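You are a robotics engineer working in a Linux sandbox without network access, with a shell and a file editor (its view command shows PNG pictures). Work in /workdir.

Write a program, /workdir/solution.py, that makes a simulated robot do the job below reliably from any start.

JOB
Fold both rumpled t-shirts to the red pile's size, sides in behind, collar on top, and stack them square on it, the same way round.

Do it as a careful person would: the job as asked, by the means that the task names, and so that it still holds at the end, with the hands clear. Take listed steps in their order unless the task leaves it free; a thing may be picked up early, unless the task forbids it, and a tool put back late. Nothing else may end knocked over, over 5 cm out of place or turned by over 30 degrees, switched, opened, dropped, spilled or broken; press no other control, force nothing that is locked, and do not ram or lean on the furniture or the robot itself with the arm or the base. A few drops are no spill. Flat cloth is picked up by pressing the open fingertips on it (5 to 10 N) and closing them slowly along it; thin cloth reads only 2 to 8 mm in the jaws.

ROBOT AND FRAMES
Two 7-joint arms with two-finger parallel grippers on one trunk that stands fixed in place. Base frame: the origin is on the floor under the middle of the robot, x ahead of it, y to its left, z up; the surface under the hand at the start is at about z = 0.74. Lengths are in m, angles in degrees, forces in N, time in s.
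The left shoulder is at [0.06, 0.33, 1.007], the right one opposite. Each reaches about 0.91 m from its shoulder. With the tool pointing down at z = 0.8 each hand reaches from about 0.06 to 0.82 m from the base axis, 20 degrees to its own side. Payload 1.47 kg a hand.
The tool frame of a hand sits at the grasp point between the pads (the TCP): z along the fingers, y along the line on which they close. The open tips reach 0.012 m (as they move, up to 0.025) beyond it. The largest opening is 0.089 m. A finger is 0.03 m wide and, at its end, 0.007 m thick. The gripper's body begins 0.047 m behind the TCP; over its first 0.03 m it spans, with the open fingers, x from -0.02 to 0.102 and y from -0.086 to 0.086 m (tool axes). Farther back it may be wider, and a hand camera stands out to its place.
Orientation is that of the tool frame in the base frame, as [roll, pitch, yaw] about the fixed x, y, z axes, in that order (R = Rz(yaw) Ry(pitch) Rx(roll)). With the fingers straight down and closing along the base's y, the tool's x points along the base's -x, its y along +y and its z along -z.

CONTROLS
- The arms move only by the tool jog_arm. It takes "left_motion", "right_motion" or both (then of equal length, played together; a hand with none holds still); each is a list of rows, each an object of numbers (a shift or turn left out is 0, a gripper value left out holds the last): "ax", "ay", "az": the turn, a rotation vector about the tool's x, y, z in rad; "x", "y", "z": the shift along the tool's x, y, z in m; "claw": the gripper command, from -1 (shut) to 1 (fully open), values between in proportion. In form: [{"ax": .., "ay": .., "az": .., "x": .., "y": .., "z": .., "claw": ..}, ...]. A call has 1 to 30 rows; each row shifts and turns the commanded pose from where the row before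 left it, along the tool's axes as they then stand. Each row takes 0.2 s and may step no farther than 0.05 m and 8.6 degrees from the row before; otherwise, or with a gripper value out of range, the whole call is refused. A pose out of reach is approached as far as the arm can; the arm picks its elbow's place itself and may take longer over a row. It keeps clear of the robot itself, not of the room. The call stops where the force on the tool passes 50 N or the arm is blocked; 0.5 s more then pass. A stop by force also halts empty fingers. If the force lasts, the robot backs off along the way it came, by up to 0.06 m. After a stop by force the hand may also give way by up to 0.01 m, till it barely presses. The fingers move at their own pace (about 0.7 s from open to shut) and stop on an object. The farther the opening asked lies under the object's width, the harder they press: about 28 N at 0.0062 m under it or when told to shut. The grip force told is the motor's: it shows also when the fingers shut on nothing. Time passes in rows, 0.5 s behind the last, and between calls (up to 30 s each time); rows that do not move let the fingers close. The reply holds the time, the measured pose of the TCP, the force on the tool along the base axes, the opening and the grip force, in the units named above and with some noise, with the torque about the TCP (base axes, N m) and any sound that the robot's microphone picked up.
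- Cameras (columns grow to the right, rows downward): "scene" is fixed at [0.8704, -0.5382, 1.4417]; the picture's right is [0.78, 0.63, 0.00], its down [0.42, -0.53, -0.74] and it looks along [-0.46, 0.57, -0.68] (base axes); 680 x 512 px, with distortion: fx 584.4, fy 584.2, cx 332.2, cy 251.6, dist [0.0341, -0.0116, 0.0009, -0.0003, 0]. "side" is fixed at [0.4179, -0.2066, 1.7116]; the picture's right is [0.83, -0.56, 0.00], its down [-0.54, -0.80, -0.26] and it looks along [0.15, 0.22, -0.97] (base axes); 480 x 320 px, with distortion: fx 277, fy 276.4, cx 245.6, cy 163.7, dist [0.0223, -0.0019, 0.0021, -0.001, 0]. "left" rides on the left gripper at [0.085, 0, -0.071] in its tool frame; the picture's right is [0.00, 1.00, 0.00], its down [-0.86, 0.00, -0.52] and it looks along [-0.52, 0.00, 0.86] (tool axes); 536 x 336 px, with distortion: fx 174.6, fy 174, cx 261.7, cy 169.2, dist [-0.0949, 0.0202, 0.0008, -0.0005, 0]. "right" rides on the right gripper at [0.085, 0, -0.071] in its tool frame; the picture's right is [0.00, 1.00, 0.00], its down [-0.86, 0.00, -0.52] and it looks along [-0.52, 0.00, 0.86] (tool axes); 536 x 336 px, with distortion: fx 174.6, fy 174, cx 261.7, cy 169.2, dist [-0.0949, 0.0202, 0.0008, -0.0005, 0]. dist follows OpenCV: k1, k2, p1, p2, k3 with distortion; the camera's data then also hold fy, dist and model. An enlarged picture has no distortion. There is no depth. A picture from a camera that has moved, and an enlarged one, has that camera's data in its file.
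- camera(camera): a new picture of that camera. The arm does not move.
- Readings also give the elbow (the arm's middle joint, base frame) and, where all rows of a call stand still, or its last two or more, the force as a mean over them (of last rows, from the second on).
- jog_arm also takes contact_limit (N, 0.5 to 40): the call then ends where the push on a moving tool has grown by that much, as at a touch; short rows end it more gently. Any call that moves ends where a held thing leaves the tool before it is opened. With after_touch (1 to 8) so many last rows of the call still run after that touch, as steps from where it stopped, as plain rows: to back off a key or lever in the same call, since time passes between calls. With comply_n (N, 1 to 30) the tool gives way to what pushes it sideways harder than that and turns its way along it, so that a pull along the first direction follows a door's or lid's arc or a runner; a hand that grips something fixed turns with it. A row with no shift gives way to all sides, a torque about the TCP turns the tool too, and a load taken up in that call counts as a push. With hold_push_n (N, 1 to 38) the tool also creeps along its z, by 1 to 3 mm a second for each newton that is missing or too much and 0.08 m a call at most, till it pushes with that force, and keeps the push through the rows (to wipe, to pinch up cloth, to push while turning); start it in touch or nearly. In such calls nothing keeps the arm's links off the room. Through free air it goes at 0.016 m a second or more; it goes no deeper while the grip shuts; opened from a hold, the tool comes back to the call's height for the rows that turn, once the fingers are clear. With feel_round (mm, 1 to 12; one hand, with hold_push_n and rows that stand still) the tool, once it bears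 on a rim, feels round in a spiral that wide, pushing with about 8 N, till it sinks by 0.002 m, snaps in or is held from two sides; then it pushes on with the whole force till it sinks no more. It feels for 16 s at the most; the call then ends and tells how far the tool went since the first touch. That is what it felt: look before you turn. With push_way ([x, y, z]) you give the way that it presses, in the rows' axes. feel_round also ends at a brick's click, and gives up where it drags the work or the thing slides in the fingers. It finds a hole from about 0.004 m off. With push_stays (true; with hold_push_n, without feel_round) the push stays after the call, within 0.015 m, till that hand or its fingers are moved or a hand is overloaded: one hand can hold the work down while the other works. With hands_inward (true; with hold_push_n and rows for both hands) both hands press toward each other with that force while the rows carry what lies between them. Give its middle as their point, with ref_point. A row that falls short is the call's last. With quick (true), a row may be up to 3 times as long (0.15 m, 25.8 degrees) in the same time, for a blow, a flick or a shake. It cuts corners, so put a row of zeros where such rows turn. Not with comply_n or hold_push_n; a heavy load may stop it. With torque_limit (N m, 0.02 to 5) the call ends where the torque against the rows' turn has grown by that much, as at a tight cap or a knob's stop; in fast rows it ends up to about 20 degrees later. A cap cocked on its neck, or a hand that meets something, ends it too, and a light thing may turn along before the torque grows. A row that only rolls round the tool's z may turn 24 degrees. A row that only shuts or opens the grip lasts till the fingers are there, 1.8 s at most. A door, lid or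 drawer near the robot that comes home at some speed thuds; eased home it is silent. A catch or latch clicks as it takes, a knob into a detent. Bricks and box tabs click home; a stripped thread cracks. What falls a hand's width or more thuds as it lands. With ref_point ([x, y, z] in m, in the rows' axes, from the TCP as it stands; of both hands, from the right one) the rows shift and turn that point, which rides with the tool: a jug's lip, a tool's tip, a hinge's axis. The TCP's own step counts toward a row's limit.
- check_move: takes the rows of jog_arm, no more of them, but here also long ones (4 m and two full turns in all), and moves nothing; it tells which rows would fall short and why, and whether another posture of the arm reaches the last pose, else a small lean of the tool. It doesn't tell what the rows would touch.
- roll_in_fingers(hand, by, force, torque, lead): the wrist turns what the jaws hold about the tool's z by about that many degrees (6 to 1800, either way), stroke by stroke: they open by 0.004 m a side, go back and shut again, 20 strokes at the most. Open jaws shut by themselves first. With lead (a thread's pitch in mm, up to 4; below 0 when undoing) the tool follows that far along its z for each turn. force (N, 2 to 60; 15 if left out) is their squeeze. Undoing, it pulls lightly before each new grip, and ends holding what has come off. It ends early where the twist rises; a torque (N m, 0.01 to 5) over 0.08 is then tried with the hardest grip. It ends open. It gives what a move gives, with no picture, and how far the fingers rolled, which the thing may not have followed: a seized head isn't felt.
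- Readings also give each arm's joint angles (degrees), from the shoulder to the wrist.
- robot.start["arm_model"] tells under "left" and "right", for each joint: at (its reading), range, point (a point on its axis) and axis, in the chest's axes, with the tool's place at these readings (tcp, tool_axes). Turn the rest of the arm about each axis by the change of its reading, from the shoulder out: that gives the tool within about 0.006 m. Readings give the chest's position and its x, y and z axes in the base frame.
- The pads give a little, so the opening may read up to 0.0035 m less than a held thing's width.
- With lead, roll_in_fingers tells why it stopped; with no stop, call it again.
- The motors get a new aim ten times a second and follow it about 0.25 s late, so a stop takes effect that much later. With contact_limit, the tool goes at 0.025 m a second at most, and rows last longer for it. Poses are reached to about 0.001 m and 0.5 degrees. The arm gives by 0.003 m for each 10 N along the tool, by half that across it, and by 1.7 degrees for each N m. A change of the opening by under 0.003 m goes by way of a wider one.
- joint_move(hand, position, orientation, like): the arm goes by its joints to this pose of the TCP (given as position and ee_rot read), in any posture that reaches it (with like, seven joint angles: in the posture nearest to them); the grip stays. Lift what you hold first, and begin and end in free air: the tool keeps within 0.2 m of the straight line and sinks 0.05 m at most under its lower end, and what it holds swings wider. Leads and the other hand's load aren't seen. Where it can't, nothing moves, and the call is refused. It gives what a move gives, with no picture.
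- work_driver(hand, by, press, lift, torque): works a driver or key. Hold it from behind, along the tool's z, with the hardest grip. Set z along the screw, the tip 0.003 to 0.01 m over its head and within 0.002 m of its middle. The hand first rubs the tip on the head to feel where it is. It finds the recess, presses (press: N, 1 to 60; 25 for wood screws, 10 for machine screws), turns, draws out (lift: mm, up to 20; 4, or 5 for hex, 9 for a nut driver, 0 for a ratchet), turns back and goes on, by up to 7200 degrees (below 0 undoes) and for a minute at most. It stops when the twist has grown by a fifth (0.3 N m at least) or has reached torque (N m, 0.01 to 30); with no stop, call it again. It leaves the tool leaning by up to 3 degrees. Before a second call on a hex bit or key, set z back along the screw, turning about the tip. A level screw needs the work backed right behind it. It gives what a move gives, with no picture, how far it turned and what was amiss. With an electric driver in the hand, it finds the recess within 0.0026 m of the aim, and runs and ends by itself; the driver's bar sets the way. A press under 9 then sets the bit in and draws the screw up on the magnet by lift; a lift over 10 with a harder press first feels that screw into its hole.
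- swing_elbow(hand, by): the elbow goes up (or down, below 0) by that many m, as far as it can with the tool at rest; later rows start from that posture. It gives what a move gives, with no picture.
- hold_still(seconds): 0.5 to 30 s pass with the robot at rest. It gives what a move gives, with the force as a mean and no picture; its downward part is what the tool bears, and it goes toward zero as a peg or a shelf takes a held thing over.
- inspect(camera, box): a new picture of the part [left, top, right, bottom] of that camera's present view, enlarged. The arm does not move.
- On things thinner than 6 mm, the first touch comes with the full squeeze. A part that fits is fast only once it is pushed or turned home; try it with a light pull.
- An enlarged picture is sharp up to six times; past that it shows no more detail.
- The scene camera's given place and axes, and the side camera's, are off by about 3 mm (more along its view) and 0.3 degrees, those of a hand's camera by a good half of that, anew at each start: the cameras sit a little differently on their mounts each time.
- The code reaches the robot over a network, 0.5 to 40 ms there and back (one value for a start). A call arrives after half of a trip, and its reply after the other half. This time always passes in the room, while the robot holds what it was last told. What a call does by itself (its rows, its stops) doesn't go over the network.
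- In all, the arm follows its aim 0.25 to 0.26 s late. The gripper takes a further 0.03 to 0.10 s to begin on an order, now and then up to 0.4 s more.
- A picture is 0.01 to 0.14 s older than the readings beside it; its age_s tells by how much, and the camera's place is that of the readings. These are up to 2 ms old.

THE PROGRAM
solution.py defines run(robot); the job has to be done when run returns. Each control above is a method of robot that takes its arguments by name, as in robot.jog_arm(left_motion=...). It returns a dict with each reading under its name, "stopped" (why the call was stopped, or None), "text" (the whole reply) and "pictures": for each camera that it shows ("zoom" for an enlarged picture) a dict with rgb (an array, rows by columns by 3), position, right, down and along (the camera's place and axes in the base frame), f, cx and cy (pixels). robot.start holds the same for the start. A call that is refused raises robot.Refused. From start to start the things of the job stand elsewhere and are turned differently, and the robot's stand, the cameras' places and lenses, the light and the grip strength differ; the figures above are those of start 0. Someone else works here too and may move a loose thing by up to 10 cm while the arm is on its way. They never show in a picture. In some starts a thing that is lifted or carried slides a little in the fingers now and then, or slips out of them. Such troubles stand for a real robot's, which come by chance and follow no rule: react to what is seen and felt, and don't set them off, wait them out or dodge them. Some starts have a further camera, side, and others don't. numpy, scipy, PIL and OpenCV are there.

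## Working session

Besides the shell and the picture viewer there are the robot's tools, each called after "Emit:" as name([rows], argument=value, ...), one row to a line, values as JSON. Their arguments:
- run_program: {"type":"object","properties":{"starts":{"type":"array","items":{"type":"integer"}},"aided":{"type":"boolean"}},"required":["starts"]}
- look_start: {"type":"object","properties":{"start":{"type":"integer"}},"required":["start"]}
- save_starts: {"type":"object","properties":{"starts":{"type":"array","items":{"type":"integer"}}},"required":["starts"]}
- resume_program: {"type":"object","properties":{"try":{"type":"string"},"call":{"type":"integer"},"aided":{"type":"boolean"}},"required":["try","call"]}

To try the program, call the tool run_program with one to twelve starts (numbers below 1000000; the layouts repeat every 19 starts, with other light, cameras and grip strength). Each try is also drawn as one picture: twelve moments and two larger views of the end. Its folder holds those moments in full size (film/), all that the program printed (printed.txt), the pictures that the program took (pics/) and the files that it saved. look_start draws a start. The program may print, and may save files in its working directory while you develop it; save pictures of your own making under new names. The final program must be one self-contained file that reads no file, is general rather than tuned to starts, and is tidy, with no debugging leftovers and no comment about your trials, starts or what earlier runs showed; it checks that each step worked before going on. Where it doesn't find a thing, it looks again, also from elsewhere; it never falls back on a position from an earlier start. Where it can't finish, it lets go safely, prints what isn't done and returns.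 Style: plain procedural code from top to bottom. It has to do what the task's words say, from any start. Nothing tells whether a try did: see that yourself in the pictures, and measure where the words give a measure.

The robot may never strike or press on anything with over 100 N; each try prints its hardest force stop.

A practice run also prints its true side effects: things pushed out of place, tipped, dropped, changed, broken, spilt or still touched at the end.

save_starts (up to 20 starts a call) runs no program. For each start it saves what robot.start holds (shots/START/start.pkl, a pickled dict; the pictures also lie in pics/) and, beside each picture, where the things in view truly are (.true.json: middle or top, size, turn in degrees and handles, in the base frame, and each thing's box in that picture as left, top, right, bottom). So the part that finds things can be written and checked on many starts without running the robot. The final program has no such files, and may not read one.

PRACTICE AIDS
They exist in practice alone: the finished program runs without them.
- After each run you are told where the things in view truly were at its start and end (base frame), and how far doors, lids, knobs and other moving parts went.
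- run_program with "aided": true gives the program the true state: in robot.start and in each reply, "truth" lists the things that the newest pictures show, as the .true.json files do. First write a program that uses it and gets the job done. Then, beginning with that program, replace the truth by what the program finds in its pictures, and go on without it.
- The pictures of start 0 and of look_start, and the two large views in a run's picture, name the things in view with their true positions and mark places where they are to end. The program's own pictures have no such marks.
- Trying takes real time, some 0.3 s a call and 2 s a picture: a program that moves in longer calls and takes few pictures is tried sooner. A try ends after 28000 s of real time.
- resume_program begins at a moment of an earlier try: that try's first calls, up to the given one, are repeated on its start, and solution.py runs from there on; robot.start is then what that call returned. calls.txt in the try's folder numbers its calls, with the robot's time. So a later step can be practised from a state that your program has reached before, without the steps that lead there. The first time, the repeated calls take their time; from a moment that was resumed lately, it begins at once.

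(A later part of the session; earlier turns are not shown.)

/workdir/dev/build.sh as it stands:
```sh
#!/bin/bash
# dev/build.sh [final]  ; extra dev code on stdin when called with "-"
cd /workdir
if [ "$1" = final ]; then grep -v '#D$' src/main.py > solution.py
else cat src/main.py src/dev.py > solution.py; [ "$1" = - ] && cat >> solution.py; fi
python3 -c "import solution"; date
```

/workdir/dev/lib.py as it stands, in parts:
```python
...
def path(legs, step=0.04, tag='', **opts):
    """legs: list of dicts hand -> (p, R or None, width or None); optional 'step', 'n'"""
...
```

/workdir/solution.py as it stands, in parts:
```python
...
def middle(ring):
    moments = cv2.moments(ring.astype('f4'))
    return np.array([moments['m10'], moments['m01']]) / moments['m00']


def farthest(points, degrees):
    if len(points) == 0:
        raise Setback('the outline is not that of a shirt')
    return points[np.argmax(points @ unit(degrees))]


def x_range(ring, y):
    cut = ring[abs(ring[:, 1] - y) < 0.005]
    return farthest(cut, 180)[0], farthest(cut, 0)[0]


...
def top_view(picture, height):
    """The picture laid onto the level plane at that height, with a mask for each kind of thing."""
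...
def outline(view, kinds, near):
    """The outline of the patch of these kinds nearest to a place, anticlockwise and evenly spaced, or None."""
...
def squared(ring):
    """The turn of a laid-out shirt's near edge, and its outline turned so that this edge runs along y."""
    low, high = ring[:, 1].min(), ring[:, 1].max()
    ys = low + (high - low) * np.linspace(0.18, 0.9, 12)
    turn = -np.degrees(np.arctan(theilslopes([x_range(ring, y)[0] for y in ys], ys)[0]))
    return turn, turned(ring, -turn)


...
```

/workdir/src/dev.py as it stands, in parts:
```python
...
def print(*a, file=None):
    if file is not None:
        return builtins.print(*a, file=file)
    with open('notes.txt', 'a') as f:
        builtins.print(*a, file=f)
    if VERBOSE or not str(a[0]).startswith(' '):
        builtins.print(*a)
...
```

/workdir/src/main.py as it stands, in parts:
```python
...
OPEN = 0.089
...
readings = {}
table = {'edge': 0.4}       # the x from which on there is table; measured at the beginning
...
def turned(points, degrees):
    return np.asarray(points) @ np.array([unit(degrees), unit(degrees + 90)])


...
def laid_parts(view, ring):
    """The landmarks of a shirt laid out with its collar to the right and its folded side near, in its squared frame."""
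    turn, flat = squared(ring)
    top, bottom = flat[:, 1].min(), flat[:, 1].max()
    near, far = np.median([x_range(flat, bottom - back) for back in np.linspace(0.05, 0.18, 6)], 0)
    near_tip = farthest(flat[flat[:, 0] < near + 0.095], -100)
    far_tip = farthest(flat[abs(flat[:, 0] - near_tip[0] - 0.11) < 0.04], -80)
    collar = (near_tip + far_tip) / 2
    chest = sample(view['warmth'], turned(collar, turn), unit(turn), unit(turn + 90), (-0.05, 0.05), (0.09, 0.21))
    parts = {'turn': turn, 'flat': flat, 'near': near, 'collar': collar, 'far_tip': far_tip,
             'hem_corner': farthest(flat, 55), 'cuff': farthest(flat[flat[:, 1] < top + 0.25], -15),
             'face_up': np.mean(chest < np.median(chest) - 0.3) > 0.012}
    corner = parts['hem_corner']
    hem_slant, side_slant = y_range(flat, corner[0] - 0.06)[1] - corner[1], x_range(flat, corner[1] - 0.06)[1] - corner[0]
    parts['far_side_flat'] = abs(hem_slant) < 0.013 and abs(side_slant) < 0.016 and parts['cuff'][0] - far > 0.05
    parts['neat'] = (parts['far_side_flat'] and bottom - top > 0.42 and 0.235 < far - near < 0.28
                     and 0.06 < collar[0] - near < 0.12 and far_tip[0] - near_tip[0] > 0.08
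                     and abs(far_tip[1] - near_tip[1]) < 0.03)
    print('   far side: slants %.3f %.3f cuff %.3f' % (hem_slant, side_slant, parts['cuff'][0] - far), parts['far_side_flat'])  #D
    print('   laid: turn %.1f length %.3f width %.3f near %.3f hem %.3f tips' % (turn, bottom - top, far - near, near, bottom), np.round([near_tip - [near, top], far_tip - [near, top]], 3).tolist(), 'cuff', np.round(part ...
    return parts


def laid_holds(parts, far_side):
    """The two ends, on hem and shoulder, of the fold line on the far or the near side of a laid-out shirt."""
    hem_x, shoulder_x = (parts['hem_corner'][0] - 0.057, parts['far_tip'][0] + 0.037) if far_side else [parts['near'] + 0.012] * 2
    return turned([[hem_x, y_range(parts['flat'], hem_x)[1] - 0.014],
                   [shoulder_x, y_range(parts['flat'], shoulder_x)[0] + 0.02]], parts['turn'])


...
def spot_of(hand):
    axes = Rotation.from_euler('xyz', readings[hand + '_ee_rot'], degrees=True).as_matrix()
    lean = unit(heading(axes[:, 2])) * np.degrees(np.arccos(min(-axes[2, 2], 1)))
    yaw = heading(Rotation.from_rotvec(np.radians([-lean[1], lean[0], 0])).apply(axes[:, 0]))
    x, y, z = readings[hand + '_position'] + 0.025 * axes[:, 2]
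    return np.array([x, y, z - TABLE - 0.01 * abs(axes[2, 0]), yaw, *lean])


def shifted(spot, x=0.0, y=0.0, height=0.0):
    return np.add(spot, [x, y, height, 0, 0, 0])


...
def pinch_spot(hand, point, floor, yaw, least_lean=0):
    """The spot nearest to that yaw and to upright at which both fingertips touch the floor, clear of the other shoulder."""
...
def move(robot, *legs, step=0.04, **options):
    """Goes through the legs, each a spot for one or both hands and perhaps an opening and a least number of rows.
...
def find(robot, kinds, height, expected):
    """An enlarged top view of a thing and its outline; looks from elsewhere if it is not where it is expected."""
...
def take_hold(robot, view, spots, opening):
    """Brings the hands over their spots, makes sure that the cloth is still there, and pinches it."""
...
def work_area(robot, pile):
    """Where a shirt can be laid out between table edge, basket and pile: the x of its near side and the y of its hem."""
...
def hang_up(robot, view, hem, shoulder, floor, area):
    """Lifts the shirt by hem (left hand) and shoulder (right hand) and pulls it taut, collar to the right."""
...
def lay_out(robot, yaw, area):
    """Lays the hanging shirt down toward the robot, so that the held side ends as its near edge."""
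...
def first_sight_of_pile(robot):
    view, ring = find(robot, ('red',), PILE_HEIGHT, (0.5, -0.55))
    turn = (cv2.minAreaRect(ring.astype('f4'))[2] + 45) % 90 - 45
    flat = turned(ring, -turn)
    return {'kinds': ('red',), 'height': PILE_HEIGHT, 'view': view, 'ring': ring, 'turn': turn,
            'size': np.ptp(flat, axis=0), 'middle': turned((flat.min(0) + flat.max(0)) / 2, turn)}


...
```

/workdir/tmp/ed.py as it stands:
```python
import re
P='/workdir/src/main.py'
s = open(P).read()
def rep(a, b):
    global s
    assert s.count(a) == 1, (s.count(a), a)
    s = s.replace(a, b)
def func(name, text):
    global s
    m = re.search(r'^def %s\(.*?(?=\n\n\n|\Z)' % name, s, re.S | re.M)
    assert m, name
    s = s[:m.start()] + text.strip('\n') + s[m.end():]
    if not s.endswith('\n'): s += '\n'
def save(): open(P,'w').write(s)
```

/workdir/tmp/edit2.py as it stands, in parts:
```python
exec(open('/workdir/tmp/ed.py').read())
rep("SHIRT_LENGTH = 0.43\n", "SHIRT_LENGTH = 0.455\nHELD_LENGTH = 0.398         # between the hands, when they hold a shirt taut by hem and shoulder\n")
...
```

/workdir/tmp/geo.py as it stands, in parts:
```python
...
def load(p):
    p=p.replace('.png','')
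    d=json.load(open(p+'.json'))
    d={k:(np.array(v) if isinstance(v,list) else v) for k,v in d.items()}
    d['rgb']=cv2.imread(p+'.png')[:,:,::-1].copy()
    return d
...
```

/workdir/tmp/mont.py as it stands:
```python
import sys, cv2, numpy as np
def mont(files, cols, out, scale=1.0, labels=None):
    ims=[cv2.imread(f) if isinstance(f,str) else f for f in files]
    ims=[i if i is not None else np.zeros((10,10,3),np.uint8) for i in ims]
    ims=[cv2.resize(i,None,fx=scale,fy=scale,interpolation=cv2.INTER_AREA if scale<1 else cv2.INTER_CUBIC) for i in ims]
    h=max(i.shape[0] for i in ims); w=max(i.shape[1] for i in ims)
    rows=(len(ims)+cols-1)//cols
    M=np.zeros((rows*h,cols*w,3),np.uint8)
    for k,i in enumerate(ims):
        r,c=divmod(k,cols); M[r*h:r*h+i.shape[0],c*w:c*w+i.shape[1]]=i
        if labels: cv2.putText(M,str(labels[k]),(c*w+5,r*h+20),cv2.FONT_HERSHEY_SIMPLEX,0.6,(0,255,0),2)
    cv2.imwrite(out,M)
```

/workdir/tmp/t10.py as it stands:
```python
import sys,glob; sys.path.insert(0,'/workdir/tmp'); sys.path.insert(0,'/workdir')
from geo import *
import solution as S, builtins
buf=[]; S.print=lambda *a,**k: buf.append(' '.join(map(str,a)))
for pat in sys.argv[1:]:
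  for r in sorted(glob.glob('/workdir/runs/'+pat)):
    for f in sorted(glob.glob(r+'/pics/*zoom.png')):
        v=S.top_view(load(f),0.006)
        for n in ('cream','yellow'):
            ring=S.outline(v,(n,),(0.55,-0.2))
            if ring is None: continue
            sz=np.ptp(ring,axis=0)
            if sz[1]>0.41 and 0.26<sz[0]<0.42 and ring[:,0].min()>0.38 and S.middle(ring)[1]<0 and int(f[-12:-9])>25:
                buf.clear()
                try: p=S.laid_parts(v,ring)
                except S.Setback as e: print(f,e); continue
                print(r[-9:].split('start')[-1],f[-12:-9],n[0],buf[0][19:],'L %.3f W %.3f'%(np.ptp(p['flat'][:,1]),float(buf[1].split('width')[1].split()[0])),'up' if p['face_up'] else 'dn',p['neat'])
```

```bash
cd /workdir; dev/build.sh; timeout 550 python3 tmp/t10.py '026_*' '015_*' 2>&1 | head -120
```

```text
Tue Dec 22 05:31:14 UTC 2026
247 051 c  -0.001 0.007 cuff 0.107 True L 0.453 W 0.257 up False
247 070 c  0.010 -0.002 cuff 0.079 True L 0.448 W 0.251 dn True
247 200 y  0.000 0.001 cuff 0.077 True L 0.454 W 0.255 dn True
248 051 c  -0.004 0.009 cuff 0.102 True L 0.451 W 0.266 up False
248 073 c  0.003 -0.001 cuff 0.078 True L 0.448 W 0.251 dn True
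248 193 y  0.001 0.001 cuff 0.079 True L 0.456 W 0.253 dn True
249 052 c  -0.002 0.006 cuff 0.099 True L 0.449 W 0.268 up False
249 071 c  0.003 0.000 cuff 0.076 True L 0.450 W 0.251 dn True
249 189 y  0.001 -0.000 cuff 0.078 True L 0.453 W 0.255 dn True
251 046 c  -0.001 0.005 cuff 0.104 True L 0.451 W 0.269 up False
251 065 c  0.002 0.002 cuff 0.076 True L 0.457 W 0.254 dn True
251 173 y  0.001 0.001 cuff 0.084 True L 0.456 W 0.260 dn True
253 055 c  -0.001 0.004 cuff 0.108 True L 0.454 W 0.266 up False
253 074 c  0.004 -0.001 cuff 0.076 True L 0.456 W 0.256 dn True
253 193 y  0.001 0.001 cuff 0.083 True L 0.453 W 0.253 dn True
256 052 c  -0.001 0.011 cuff 0.101 True L 0.456 W 0.271 up False
256 072 c  0.002 0.002 cuff 0.079 True L 0.447 W 0.242 dn True
256 194 y  0.000 0.002 cuff 0.081 True L 0.453 W 0.251 dn True
257 051 c  -0.004 0.009 cuff 0.109 True L 0.463 W 0.259 up False
257 071 c  0.009 -0.001 cuff 0.077 True L 0.451 W 0.249 dn True
257 189 y  0.001 0.000 cuff 0.078 True L 0.457 W 0.257 dn True
258 052 c  -0.001 0.006 cuff 0.098 True L 0.448 W 0.267 up False
258 072 c  0.005 -0.001 cuff 0.076 True L 0.448 W 0.248 dn True
258 193 y  -0.002 0.004 cuff 0.095 True L 0.441 W 0.255 dn True
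259 049 c  -0.001 0.007 cuff 0.102 True L 0.448 W 0.266 up False
259 070 c  0.004 0.001 cuff 0.075 True L 0.449 W 0.255 dn True
259 180 y  0.001 0.002 cuff 0.078 True L 0.452 W 0.253 dn True
260 048 c  0.028 -0.009 cuff 0.123 False L 0.433 W 0.247 up False
260 068 c  0.031 -0.019 cuff 0.013 False L 0.445 W 0.281 dn False
260 088 c  0.034 0.031 cuff 0.037 False L 0.434 W 0.279 up False
260 108 c  0.015 -0.002 cuff 0.040 False L 0.466 W 0.280 dn False
260 127 c  0.026 -0.011 cuff 0.050 False L 0.441 W 0.237 up False
260 143 c  0.005 0.004 cuff 0.050 True L 0.444 W 0.249 dn True
264 054 c  -0.005 0.009 cuff 0.115 True L 0.460 W 0.261 up False
264 073 c  0.009 -0.003 cuff 0.072 True L 0.453 W 0.256 dn True
264 185 y  0.001 0.002 cuff 0.084 True L 0.452 W 0.250 dn True
265 051 c  -0.004 0.009 cuff 0.102 True L 0.458 W 0.270 up False
265 071 c  0.008 -0.000 cuff 0.069 True L 0.453 W 0.256 dn True
20 045 c  -0.004 0.010 cuff 0.103 True L 0.452 W 0.266 up False
20 063 c  0.003 0.002 cuff 0.081 True L 0.448 W 0.246 dn True
20 186 y  0.001 0.001 cuff 0.072 True L 0.451 W 0.258 dn True
232 041 c  -0.002 0.007 cuff 0.103 True L 0.447 W 0.267 up False
232 059 c  0.004 0.002 cuff 0.076 True L 0.447 W 0.251 dn True
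232 177 y  0.005 -0.001 cuff 0.064 True L 0.452 W 0.264 dn True
28 047 c  -0.003 0.010 cuff 0.104 True L 0.453 W 0.268 up False
28 065 c  0.002 0.001 cuff 0.079 True L 0.448 W 0.231 dn False
28 190 y  0.002 -0.000 cuff 0.079 True L 0.456 W 0.252 dn True
31 043 c  -0.002 0.004 cuff 0.104 True L 0.448 W 0.264 up False
31 061 c  0.004 -0.004 cuff 0.071 True L 0.454 W 0.255 dn True
32 043 c  -0.008 0.015 cuff 0.115 True L 0.461 W 0.246 up False
32 061 c  -0.000 0.010 cuff 0.087 True L 0.446 W 0.238 dn True
32 173 y  0.001 -0.000 cuff 0.079 True L 0.449 W 0.252 dn True
36 084 c  -0.006 0.010 cuff 0.111 True L 0.462 W 0.253 up False
36 101 c  0.008 -0.001 cuff 0.072 True L 0.451 W 0.252 dn True
37 064 c  -0.014 0.020 cuff 0.107 False L 0.473 W 0.259 dn False
76 048 c  -0.002 0.009 cuff 0.104 True L 0.453 W 0.267 up False
76 064 c  -0.007 0.014 cuff 0.096 True L 0.454 W 0.253 up False
```

```bash
cd /workdir; cat tmp/pick.py; cat runs/026_start260/calls.txt | head -60; python3 tmp/pick.py "(0.3,0.9,-0.6,0.2)" 0.0015 4 0.746 026_start260:25,48,68,88,108,127,143 2>&1 | tail -3; ls runs/026_start260/pics | head -40
```

```text
import sys,glob; sys.path.insert(0,'/workdir/tmp')
from geo import *
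# pick.py "box" res cols z run:pic run:pic ...
box=eval(sys.argv[1]); res=float(sys.argv[2]); cols=int(sys.argv[3]); z=float(sys.argv[4])
ims=[];lab=[]
for a in sys.argv[5:]:
    r,ps=a.split(':')
    for p in ps.split(','):
        f=glob.glob('/workdir/runs/%s/pics/%03d_*.png'%(r,int(p)))[0]
        ims.append(top(load(f),*box,z,res)); lab.append(r.split('start')[-1]+':'+p)
mont(ims,cols,'/workdir/tmp/a.png',1,lab)
1 3.3 s joint_move
2 6.3 s joint_move
3 8.3 s joint_move
4 8.3 s camera
5 10.4 s joint_move
6 10.4 s camera
7 10.7 s inspect
8 13.0 s joint_move
9 14.7 s joint_move
10 14.7 s camera
11 15.0 s inspect
12 16.9 s joint_move
13 18.9 s joint_move
14 18.9 s camera
15 20.9 s joint_move
16 20.9 s camera
17 21.1 s inspect
18 24.0 s joint_move
19 26.8 s joint_move
20 26.8 s camera
21 28.8 s jog_arm
22 29.5 s jog_arm
23 30.2 s jog_arm
24 37.0 s jog_arm
25 39.5 s jog_arm
26 41.2 s joint_move
27 41.2 s camera
28 43.9 s jog_arm
29 44.6 s jog_arm
30 45.3 s jog_arm
31 47.9 s jog_arm
32 51.6 s jog_arm
33 55.2 s jog_arm
34 55.2 s camera
35 61.7 s jog_arm
36 63.0 s joint_move
37 64.5 s joint_move
38 64.5 s camera
39 64.6 s inspect
40 67.4 s joint_move
41 69.8 s joint_move
42 69.8 s camera
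43 72.5 s jog_arm
44 73.2 s jog_arm
45 73.9 s jog_arm
46 80.2 s jog_arm
47 83.2 s jog_arm
48 88.0 s jog_arm
49 88.0 s camera
50 94.5 s jog_arm
51 96.7 s joint_move
52 98.1 s joint_move
53 98.1 s camera
54 98.3 s inspect
55 100.5 s joint_move
56 102.5 s joint_move
57 102.5 s camera
58 104.4 s jog_arm
59 105.9 s jog_arm
60 106.6 s jog_arm
    f=glob.glob('/workdir/runs/%s/pics/%03d_*.png'%(r,int(p)))[0]
      ~~~~~~~~~~~~~~~~~~~~~~~~~~~~~~~~~~~~~~~~~~~~~~~~~~~~~~~~^^^
IndexError: list index out of range
000_left.json
000_left.png
000_right.json
000_right.png
000_scene.json
000_scene.png
000_side.json
000_side.png
005_right.json
005_right.png
007_right.json
007_right.png
008_zoom.json
008_zoom.png
012_left.json
012_left.png
013_zoom.json
013_zoom.png
017_right.json
017_right.png
019_right.json
019_right.png
020_zoom.json
020_zoom.png
024_left.json
024_left.png
033_right.json
033_right.png
042_scene.json
042_scene.png
047_right.json
047_right.png
048_zoom.json
048_zoom.png
052_right.json
052_right.png
062_scene.json
062_scene.png
067_right.json
067_right.png
```

```bash
cd /workdir; python3 tmp/pick.py "(0.3,0.9,-0.6,0.2)" 0.0015 4 0.746 026_start260:20,48,68,88,108,127,143 2>&1 | tail -3
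```

```text
(no output)
```

View /workdir/tmp/a.png

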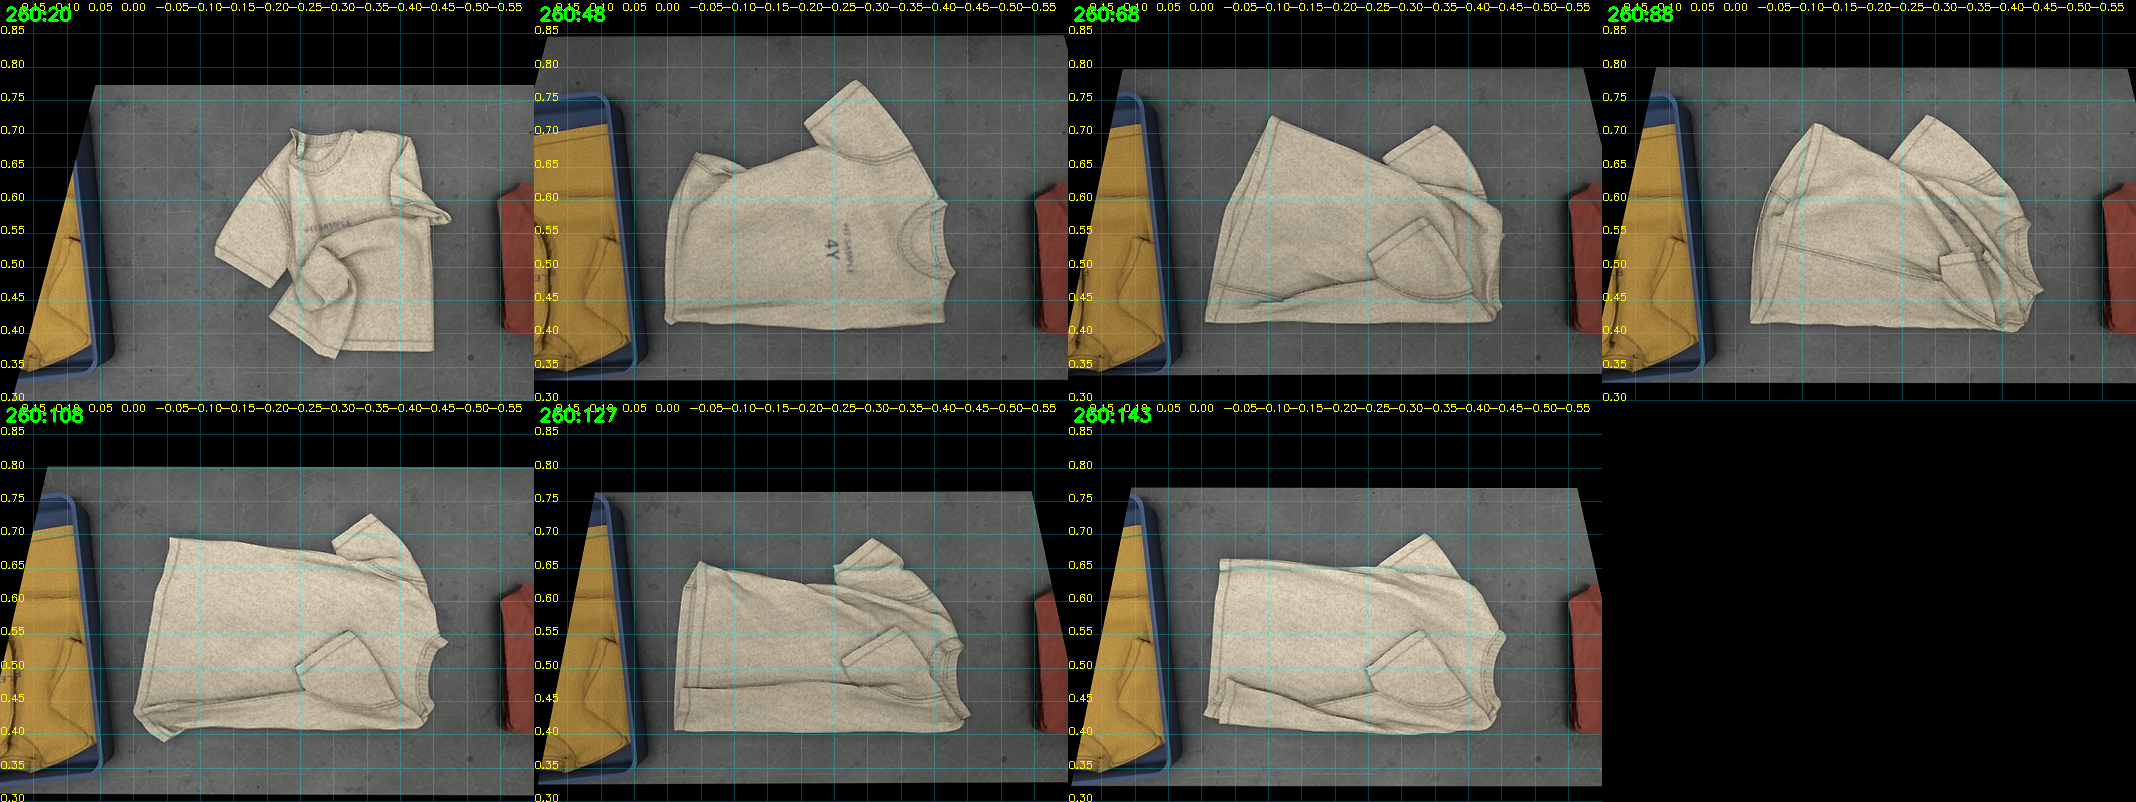

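```bash
cd /workdir; head -20 runs/026_start260/printed.txt; head -12 runs/026_start265/printed.txt
python3 - <<'E'
exec(open('/workdir/tmp/ed.py').read())
rep("abs(hem_slant) < 0.013 and abs(side_slant) < 0.016 and parts['cuff'][0] - far > 0.05","abs(hem_slant) < 0.015 and abs(side_slant) < 0.018 and parts['cuff'][0] - far > 0.056")
save()
E
cat > dev/e_rehang.py <<'E'

VERBOSE = True
def run(robot):
    readings.update(robot.start); table['edge'] = EDGE
    pile = first_sight_of_pile(robot); name = 'cream'
    area = work_area(robot, pile)
    expected, far_side = (0.55, -0.2), True
    for _ in range(3):
        view, ring = find(robot, (name,), 0.006, expected)
        parts = laid_parts(view, ring)
        if parts['neat'] and not parts['face_up']:
            return
        far_side = parts['far_side_flat'] or not far_side
        hem, shoulder = laid_holds(parts, far_side)
        print('  hang', far_side, hem, shoulder)
        lay_out(robot, hang_up(robot, view, hem, shoulder, 0, area), area)
    laid_parts(*find(robot, (name,), 0.006, expected))
E
```

```text
   area: edge 0.295 hem 0.003 basket 0.033 0.033
  hang cream [ 0.393 -0.39 ] [ 0.683 -0.38 ] False
   drift left [ 0.393 -0.39 ] [0.0015 0.0015] match 0.99
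   pressed [(0.0018, 5.9)]
   drift right [ 0.683 -0.38 ] [-0.0105 -0.0195] match 0.93
   pressed [(0.0009, 4.3)]
   span 0.380 0.0037 0.0034
   laid: turn -2.0 length 0.433 width 0.248 near 0.420 hem 0.023 tips [[0.086, 0.0], [0.19, 0.014]] cuff [0.37  0.155] print 0.0328 0.0131 neat False
  hang cream [ 0.614 -0.025] [ 0.634 -0.374] False
   drift right [ 0.634 -0.374] [-0.0075  0.003 ] match 0.99
   pressed [(0.0001, 4.1), (0.0008, 5.2)]
   span 0.402 0.0027 0.0042
   laid: turn -0.0 length 0.445 width 0.281 near 0.420 hem -0.005 tips [[0.022, 0.003], [0.155, 0.002]] cuff [0.294 0.1  ] print 0.0078 0.0000 neat False
  hang cream [ 0.668 -0.085] [ 0.611 -0.404] False
   drift right [ 0.611 -0.404] [-0.0015  0.003 ] match 0.96
   pressed [(0.0007, 4.7), (0.0011, 5.8)]
   span 0.394 0.0024 0.0046
   laid: turn -1.5 length 0.436 width 0.279 near 0.419 hem -0.009 tips [[0.06, 0.0], [0.159, 0.021]] cuff [0.317 0.176] print 0.0250 0.0021 neat True
  hang cream [ 0.622 -0.063] [ 0.604 -0.403] False
   drift right [ 0.604 -0.403] [-0.0045  0.0015] match 0.98
   area: edge 0.193 hem -0.032 basket -0.008 -0.002
  hang cream [ 0.333 -0.356] [ 0.624 -0.367] False
   drift left [ 0.333 -0.356] [0.0045 0.003 ] match 0.99
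   pressed [(0.0012, 6.9)]
   drift right [ 0.624 -0.367] [-0.006 -0.021] match 0.95
   pressed [(0.0008, 5.6)]
   span 0.378 0.0037 0.0033
   laid: turn 1.4 length 0.458 width 0.269 near 0.404 hem -0.018 tips [[0.082, 0.0], [0.19, 0.009]] cuff [0.372 0.147] print 0.0222 0.0063 neat False
  hang cream [ 0.603 -0.022] [ 0.641 -0.408] False
   drift right [ 0.641 -0.408] [-0.0015  0.0015] match 0.99
   pressed [(0.0009, 4.4), (0.0007, 4.0)]
   span 0.402 0.0037 0.0037
```

```bash
cd /workdir; (echo "EDGE=0.295"; cat dev/e_rehang.py) | dev/build.sh -
```

```text
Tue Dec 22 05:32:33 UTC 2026
```

Emit:
resume_program(try="026_start260", call=39)

```text
start 260: the program ran to its end; ended at 97 s after 28 calls; force stops 0; side effects: none; picture: runs/028_start260/film.png
truly, at the start (base frame, m): yellow t-shirt middle [0.521, 0.192, 0.753]; cream t-shirt middle [0.536, -0.313, 0.751]; sample basket middle [0.535, 0.212, 0.765], turned -84.0 degrees
truly, at the end (base frame, m): yellow t-shirt middle [0.521, 0.192, 0.753]; cream t-shirt middle [0.53, -0.242, 0.745]; sample basket middle [0.535, 0.212, 0.765], turned -84.0 degrees
   area: edge 0.295 hem 0.001 between -0.079 0.031
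   far side: slants -0.009 0.014 cuff 0.120 True
   laid: turn -1.9 length 0.467 width 0.243 near 0.426 hem 0.071 tips [[0.079, 0.0], [0.189, 0.016]] cuff [0.363 0.162] print 0.0354 0.0123 neat False
  hang True [0.58947585 0.02815788] [ 0.6412394  -0.35566058]
   drift right [ 0.641 -0.356] [-0.0045  0.0015] match 0.99
   pressed [(0.0011, 4.5), (0.0008, 5.4)]
   widths [0.0039, 0.0039]
   span 0.400 0.0039 0.0039
   far side: slants 0.010 -0.004 cuff 0.077 True
   laid: turn -0.4 length 0.452 width 0.252 near 0.413 hem 0.002 tips [[0.039, 0.004], [0.144, 0.0]] cuff [0.329 0.122] print 0.0004 0.0000 neat True
```

```bash
cd /workdir; ls runs/028_start260/pics; cat runs/028_start260/calls.txt | head -50; 
```

```text
048_zoom.json
048_zoom.png
051_right.json
051_right.png
052_zoom.json
052_zoom.png
056_left.json
056_left.png
057_zoom.json
057_zoom.png
060_right.json
060_right.png
061_zoom.json
061_zoom.png
065_right.json
065_right.png
076_scene.json
076_scene.png
081_right.json
081_right.png
082_zoom.json
082_zoom.png
1 3.3 s joint_move
2 6.3 s joint_move
3 7.6 s joint_move
4 7.6 s camera
5 9.7 s joint_move
6 9.7 s camera
7 9.9 s inspect
8 11.5 s joint_move
9 13.2 s joint_move
10 13.2 s camera
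11 13.5 s inspect
12 15.3 s joint_move
13 17.4 s joint_move
14 17.4 s camera
15 18.7 s joint_move
16 18.8 s camera
17 19.0 s inspect
18 21.1 s joint_move
19 23.1 s joint_move
20 23.2 s camera
21 25.2 s jog_arm
22 25.9 s jog_arm
23 26.6 s jog_arm
24 28.9 s jog_arm
25 30.8 s jog_arm
26 33.3 s joint_move
27 33.3 s camera
28 36.0 s jog_arm
29 36.7 s jog_arm
30 37.4 s jog_arm
31 39.7 s jog_arm
32 43.3 s jog_arm
33 46.0 s jog_arm
34 46.0 s camera
35 53.8 s jog_arm
36 55.8 s joint_move
37 58.3 s joint_move
38 58.3 s camera
39 58.5 s inspect
40 60.9 s joint_move
41 60.9 s camera
42 61.2 s inspect
43 63.5 s joint_move
44 66.0 s joint_move
45 66.0 s camera
46 66.2 s inspect
47 68.0 s joint_move
48 69.3 s joint_move
49 69.3 s camera
50 69.5 s inspect
```

View /workdir/runs/028_start260/film.png

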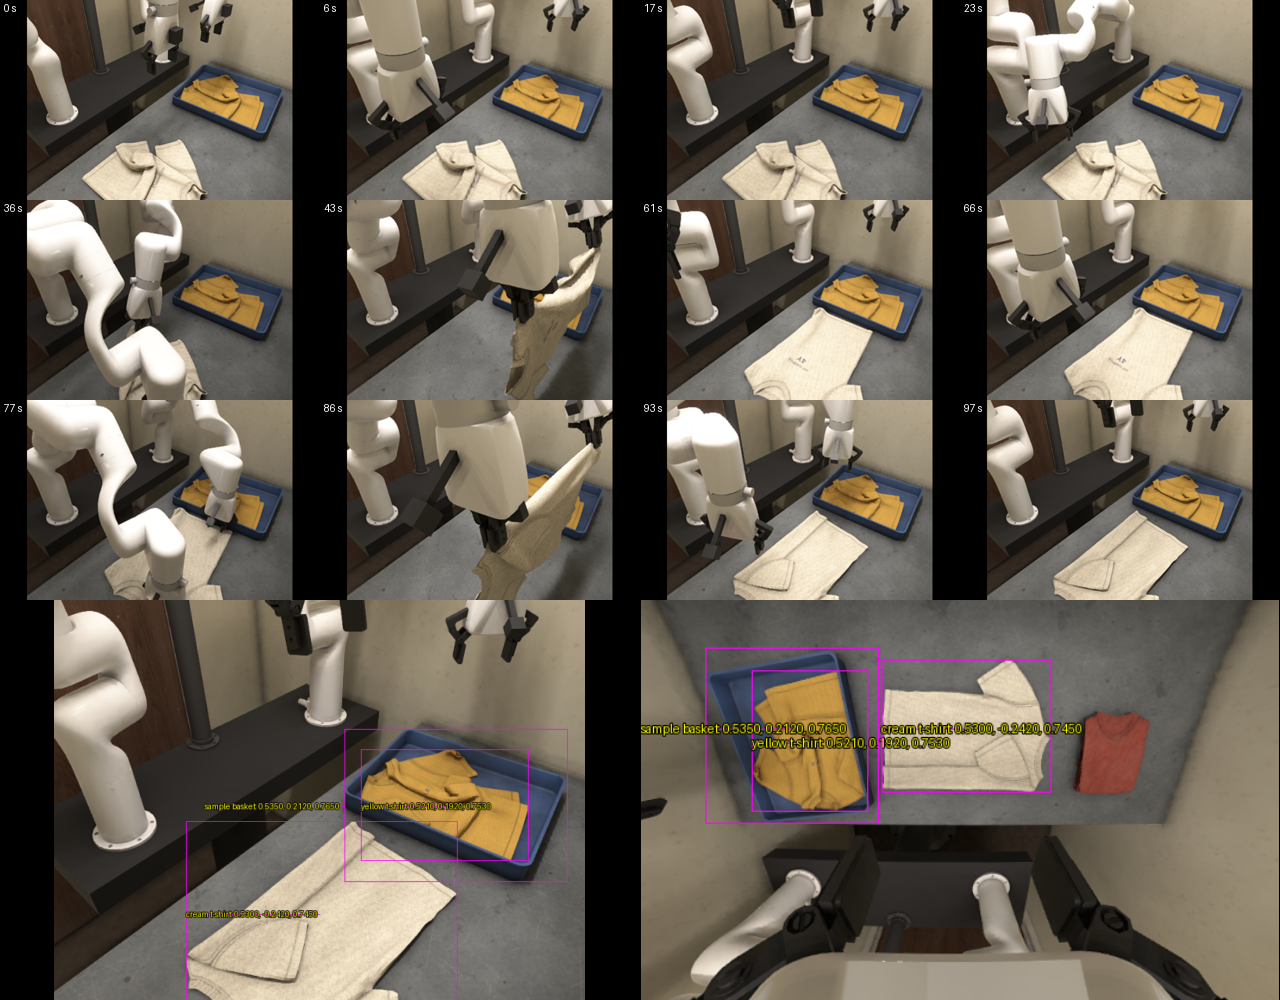

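```bash
cd /workdir; cat > dev/e_rehang.py <<'E'

VERBOSE = True
def run(robot):
    readings.update(robot.start); table['edge'] = EDGE
    pile = first_sight_of_pile(robot); name = 'cream'
    area = work_area(robot, pile)
    expected, far_side = (0.55, -0.2), True
    view, ring = find(robot, (name,), 0.006, expected)
    parts = laid_parts(view, ring)
    c = turned(parts['hem_corner'] + [-0.015, -0.025], parts['turn'])
    take_hold(robot, view, {'left': pinch_spot('left', c, 0, -90)}, 0.04)
    s = spot_of('left')
    move(robot, {'left': shifted(s, -0.03, -0.03, 0.05)}, {'left': shifted(s, -0.09, -0.08, 0.01)}, {'left': shifted(s, -0.09, -0.08, 0.01), 'opening': 0.03, 'rows': 2}, {'left': shifted(s, -0.09, -0.08, 0.15), 'opening': OPEN})
    for _ in range(3):
        view, ring = find(robot, (name,), 0.006, expected)
        parts = laid_parts(view, ring)
        if parts['neat'] and not parts['face_up']:
            return
        far_side = parts['far_side_flat'] or not far_side
        hem, shoulder = laid_holds(parts, far_side)
        print('  hang', far_side, hem, shoulder)
        lay_out(robot, hang_up(robot, view, hem, shoulder, 0, area), area)
    laid_parts(*find(robot, (name,), 0.006, expected))
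E
(echo "EDGE=0.295"; cat dev/e_rehang.py) | dev/build.sh -
```

```text
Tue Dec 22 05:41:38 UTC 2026
```

Emit:
resume_program(try="026_start260", call=39)

```text
start 260: the program ran to its end; ended at 164 s after 74 calls; force stops 0; side effects: none; picture: runs/029_start260/film.png
truly, at the start (base frame, m): yellow t-shirt middle [0.521, 0.192, 0.753]; cream t-shirt middle [0.536, -0.313, 0.751]; sample basket middle [0.535, 0.212, 0.765], turned -84.0 degrees
truly, at the end (base frame, m): yellow t-shirt middle [0.521, 0.192, 0.753]; cream t-shirt middle [0.518, -0.244, 0.748]; sample basket middle [0.535, 0.212, 0.765], turned -84.0 degrees
   area: edge 0.295 hem 0.001 between -0.079 0.031
   far side: slants -0.009 0.013 cuff 0.119 True
   laid: turn -1.9 length 0.467 width 0.243 near 0.426 hem 0.071 tips [[0.078, 0.0], [0.19, 0.016]] cuff [0.363 0.162] print 0.0360 0.0127 neat False
   drift left [0.633 0.025] [ 0.0015 -0.0015] match 0.95
   pressed [(0.0014, 5.0)]
   widths [0.0035]
   far side: slants -0.003 0.062 cuff 0.140 False
   laid: turn -2.3 length 0.441 width 0.221 near 0.429 hem 0.049 tips [[0.08, 0.0], [0.187, 0.015]] cuff [0.361 0.162] print 0.0338 0.0114 neat False
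  hang False [0.44213528 0.0116909 ] [ 0.42699572 -0.37319796]
   drift right [ 0.427 -0.373] [0. 0.] match 0.98
   pressed [(0.0001, 4.9), (0.0012, 5.1)]
   widths [0.0061, 0.0042]
   span 0.397 0.0061 0.0042
   far side: slants -0.007 0.012 cuff 0.119 True
   laid: turn -0.6 length 0.464 width 0.244 near 0.411 hem 0.024 tips [[0.006, 0.011], [0.077, 0.0]] cuff [0.363 0.151] print 0.1017 0.0894 neat False
  hang True [ 0.57553761 -0.00345222] [ 0.5199634  -0.40838708]
   drift right [ 0.52  -0.408] [-0.0015 -0.0015] match 0.99
   pressed [(0.001, 4.1), (0.0009, 6.4)]
   widths [0.0048, 0.0023]
   span 0.406 0.0048 0.0023
   far side: slants 0.023 -0.014 cuff 0.003 False
   laid: turn 0.9 length 0.471 width 0.225 near 0.424 hem 0.008 tips [[0.009, 0.0], [0.115, 0.003]] cuff [0.228 0.046] print 0.0007 0.0000 neat False
  hang False [ 0.43595473 -0.00511877] [ 0.44271439 -0.43605364]
   drift right [ 0.443 -0.436] [-0.0015  0.    ] match 0.99
   pressed [(0.0009, 8.4), (0.0008, 5.5)]
   widths [0.0056, 0.0049]
   span 0.404 0.0056 0.0049
   far side: slants 0.022 -0.013 cuff -0.026 False
   laid: turn 2.8 length 0.454 width 0.216 near 0.421 hem -0.013 tips [[-0.026, 0.008], [0.122, 0.003]] cuff [0.191 0.021] print 0.0205 0.0174 neat False
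```

```bash
cd /workdir; ls runs/029_start260/pics | grep zoom.png | tr '\n' ' '; L=$(ls runs/029_start260/pics | grep zoom.png | tail -5 | cut -c1-3 | tr '\n' ',' | sed 's/,$//'); python3 tmp/pick.py "(0.3,0.9,-0.6,0.2)" 0.0015 3 0.746 029_start260:$L 2>&1 | tail -3
```

```text
049_zoom.png 052_zoom.png 057_zoom.png 061_zoom.png 075_zoom.png 096_zoom.png 117_zoom.png 137_zoom.png 
```

View /workdir/tmp/a.png

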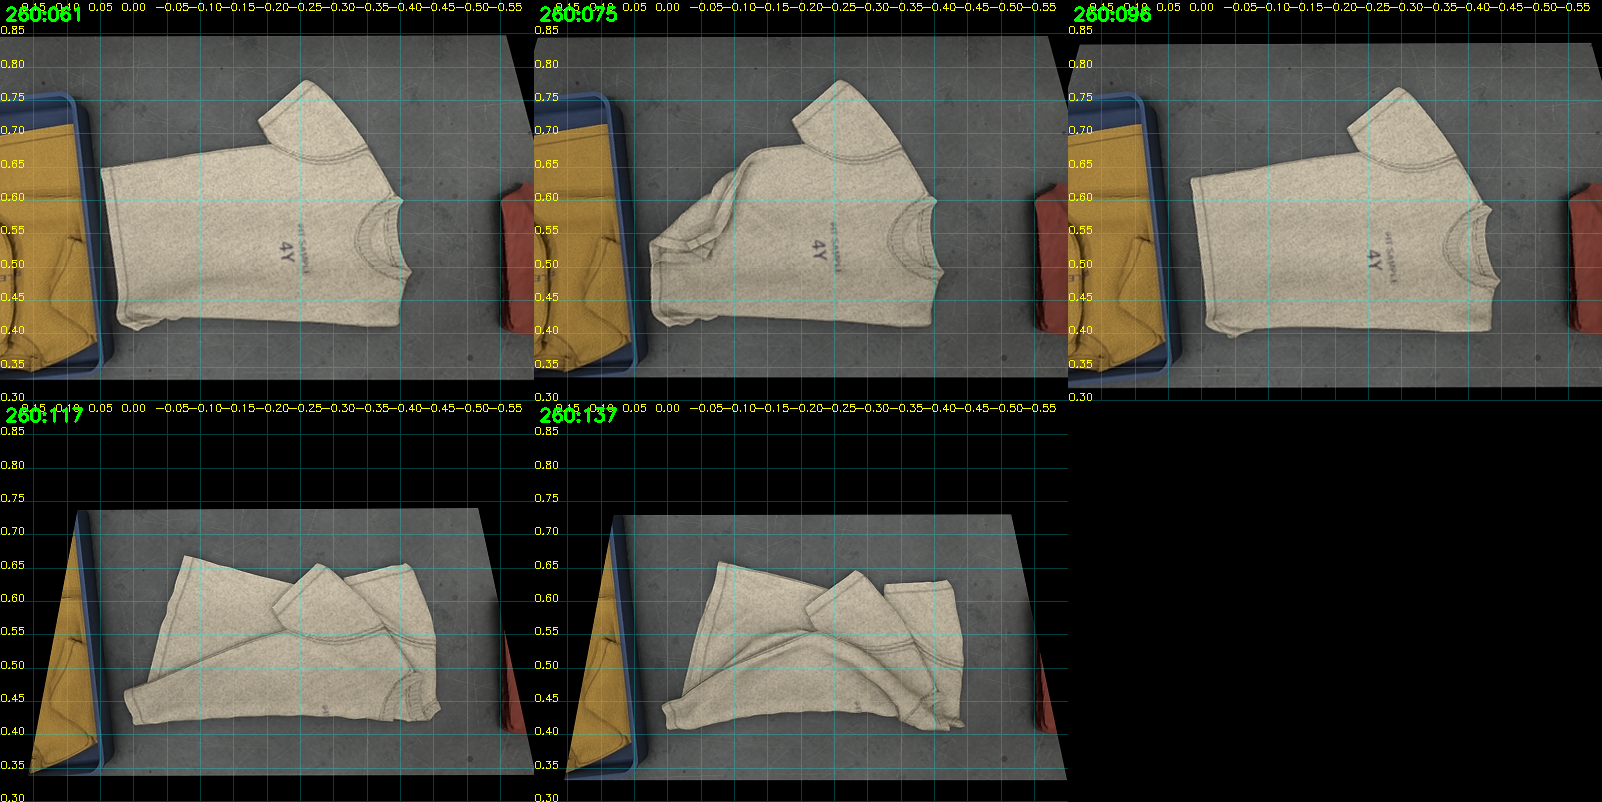

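```bash
cd /workdir; cat > tmp/t11.py <<'E'
import sys,glob,pickle,os; sys.path.insert(0,'/workdir/tmp'); sys.path.insert(0,'/workdir')
from geo import *
import solution as S, builtins
S.print=lambda *a,**k: None
P='/workdir/tmp/lays.pkl'
D=pickle.load(open(P,'rb')) if os.path.exists(P) else {}
for pat in sys.argv[1:]:
  for r in sorted(glob.glob('/workdir/runs/'+pat)):
    for f in sorted(glob.glob(r+'/pics/*zoom.png')):
        if any(k[0]==f for k in D): continue
        v=S.top_view(load(f),0.006)
        for n in ('cream','yellow'):
            ring=S.outline(v,(n,),(0.55,-0.2))
            if ring is None: continue
            sz=np.ptp(ring,axis=0)
            if sz[1]>0.41 and 0.22<sz[0]<0.42 and ring[:,0].min()>0.38 and S.middle(ring)[1]<0 and int(f[-12:-9])>25:
                D[f,n]=ring
pickle.dump(D,open(P,'wb')); print(len(D))
E
timeout 570 python3 tmp/t11.py '026_*' '015_*' '028_*' '029_*'
cat > tmp/t12.py <<'E'
import sys,pickle; sys.path.insert(0,'/workdir')
import numpy as np, cv2, solution as S
D=pickle.load(open('/workdir/tmp/lays.pkl','rb'))
ims=[]
for (f,n),ring in D.items():
    turn,flat=S.squared(ring)
    top,bottom=flat[:,1].min(),flat[:,1].max()
    near,far=np.median([S.x_range(flat,bottom-b) for b in np.linspace(0.05,0.18,6)],0)
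    nt=S.farthest(flat[flat[:,0]<near+0.095],-100); ft=S.farthest(flat[abs(flat[:,0]-nt[0]-0.11)<0.04],-80)
    ft2=S.farthest(flat,-74); nt2=S.farthest(flat[abs(flat[:,0]-ft2[0]+0.107)<0.025],-95)
    im=np.full((110,250,3),255,'u1')
    px=lambda p:(int((p[0]-near)*800)+10,int((p[1]-top)*800)+15)
    cv2.polylines(im,[np.array([px(p) for p in flat])],True,(0,0,0))
    for p in (nt,ft): cv2.circle(im,px(p),5,(0,0,255),1)
    for p in (nt2,ft2): cv2.circle(im,px(p),2,(255,0,0),-1)
    cv2.putText(im,f.split('start')[1].split('/')[0]+':'+f[-12:-9]+n[0],(40,100),0,0.45,(0,128,0))
    ims.append(im)
while len(ims)%8: ims.append(ims[0]*0)
cv2.imwrite('/workdir/tmp/a.png',np.vstack([np.hstack(ims[i:i+8]) for i in range(0,len(ims),8)]))
E
python3 tmp/t12.py
```

```text
72
```

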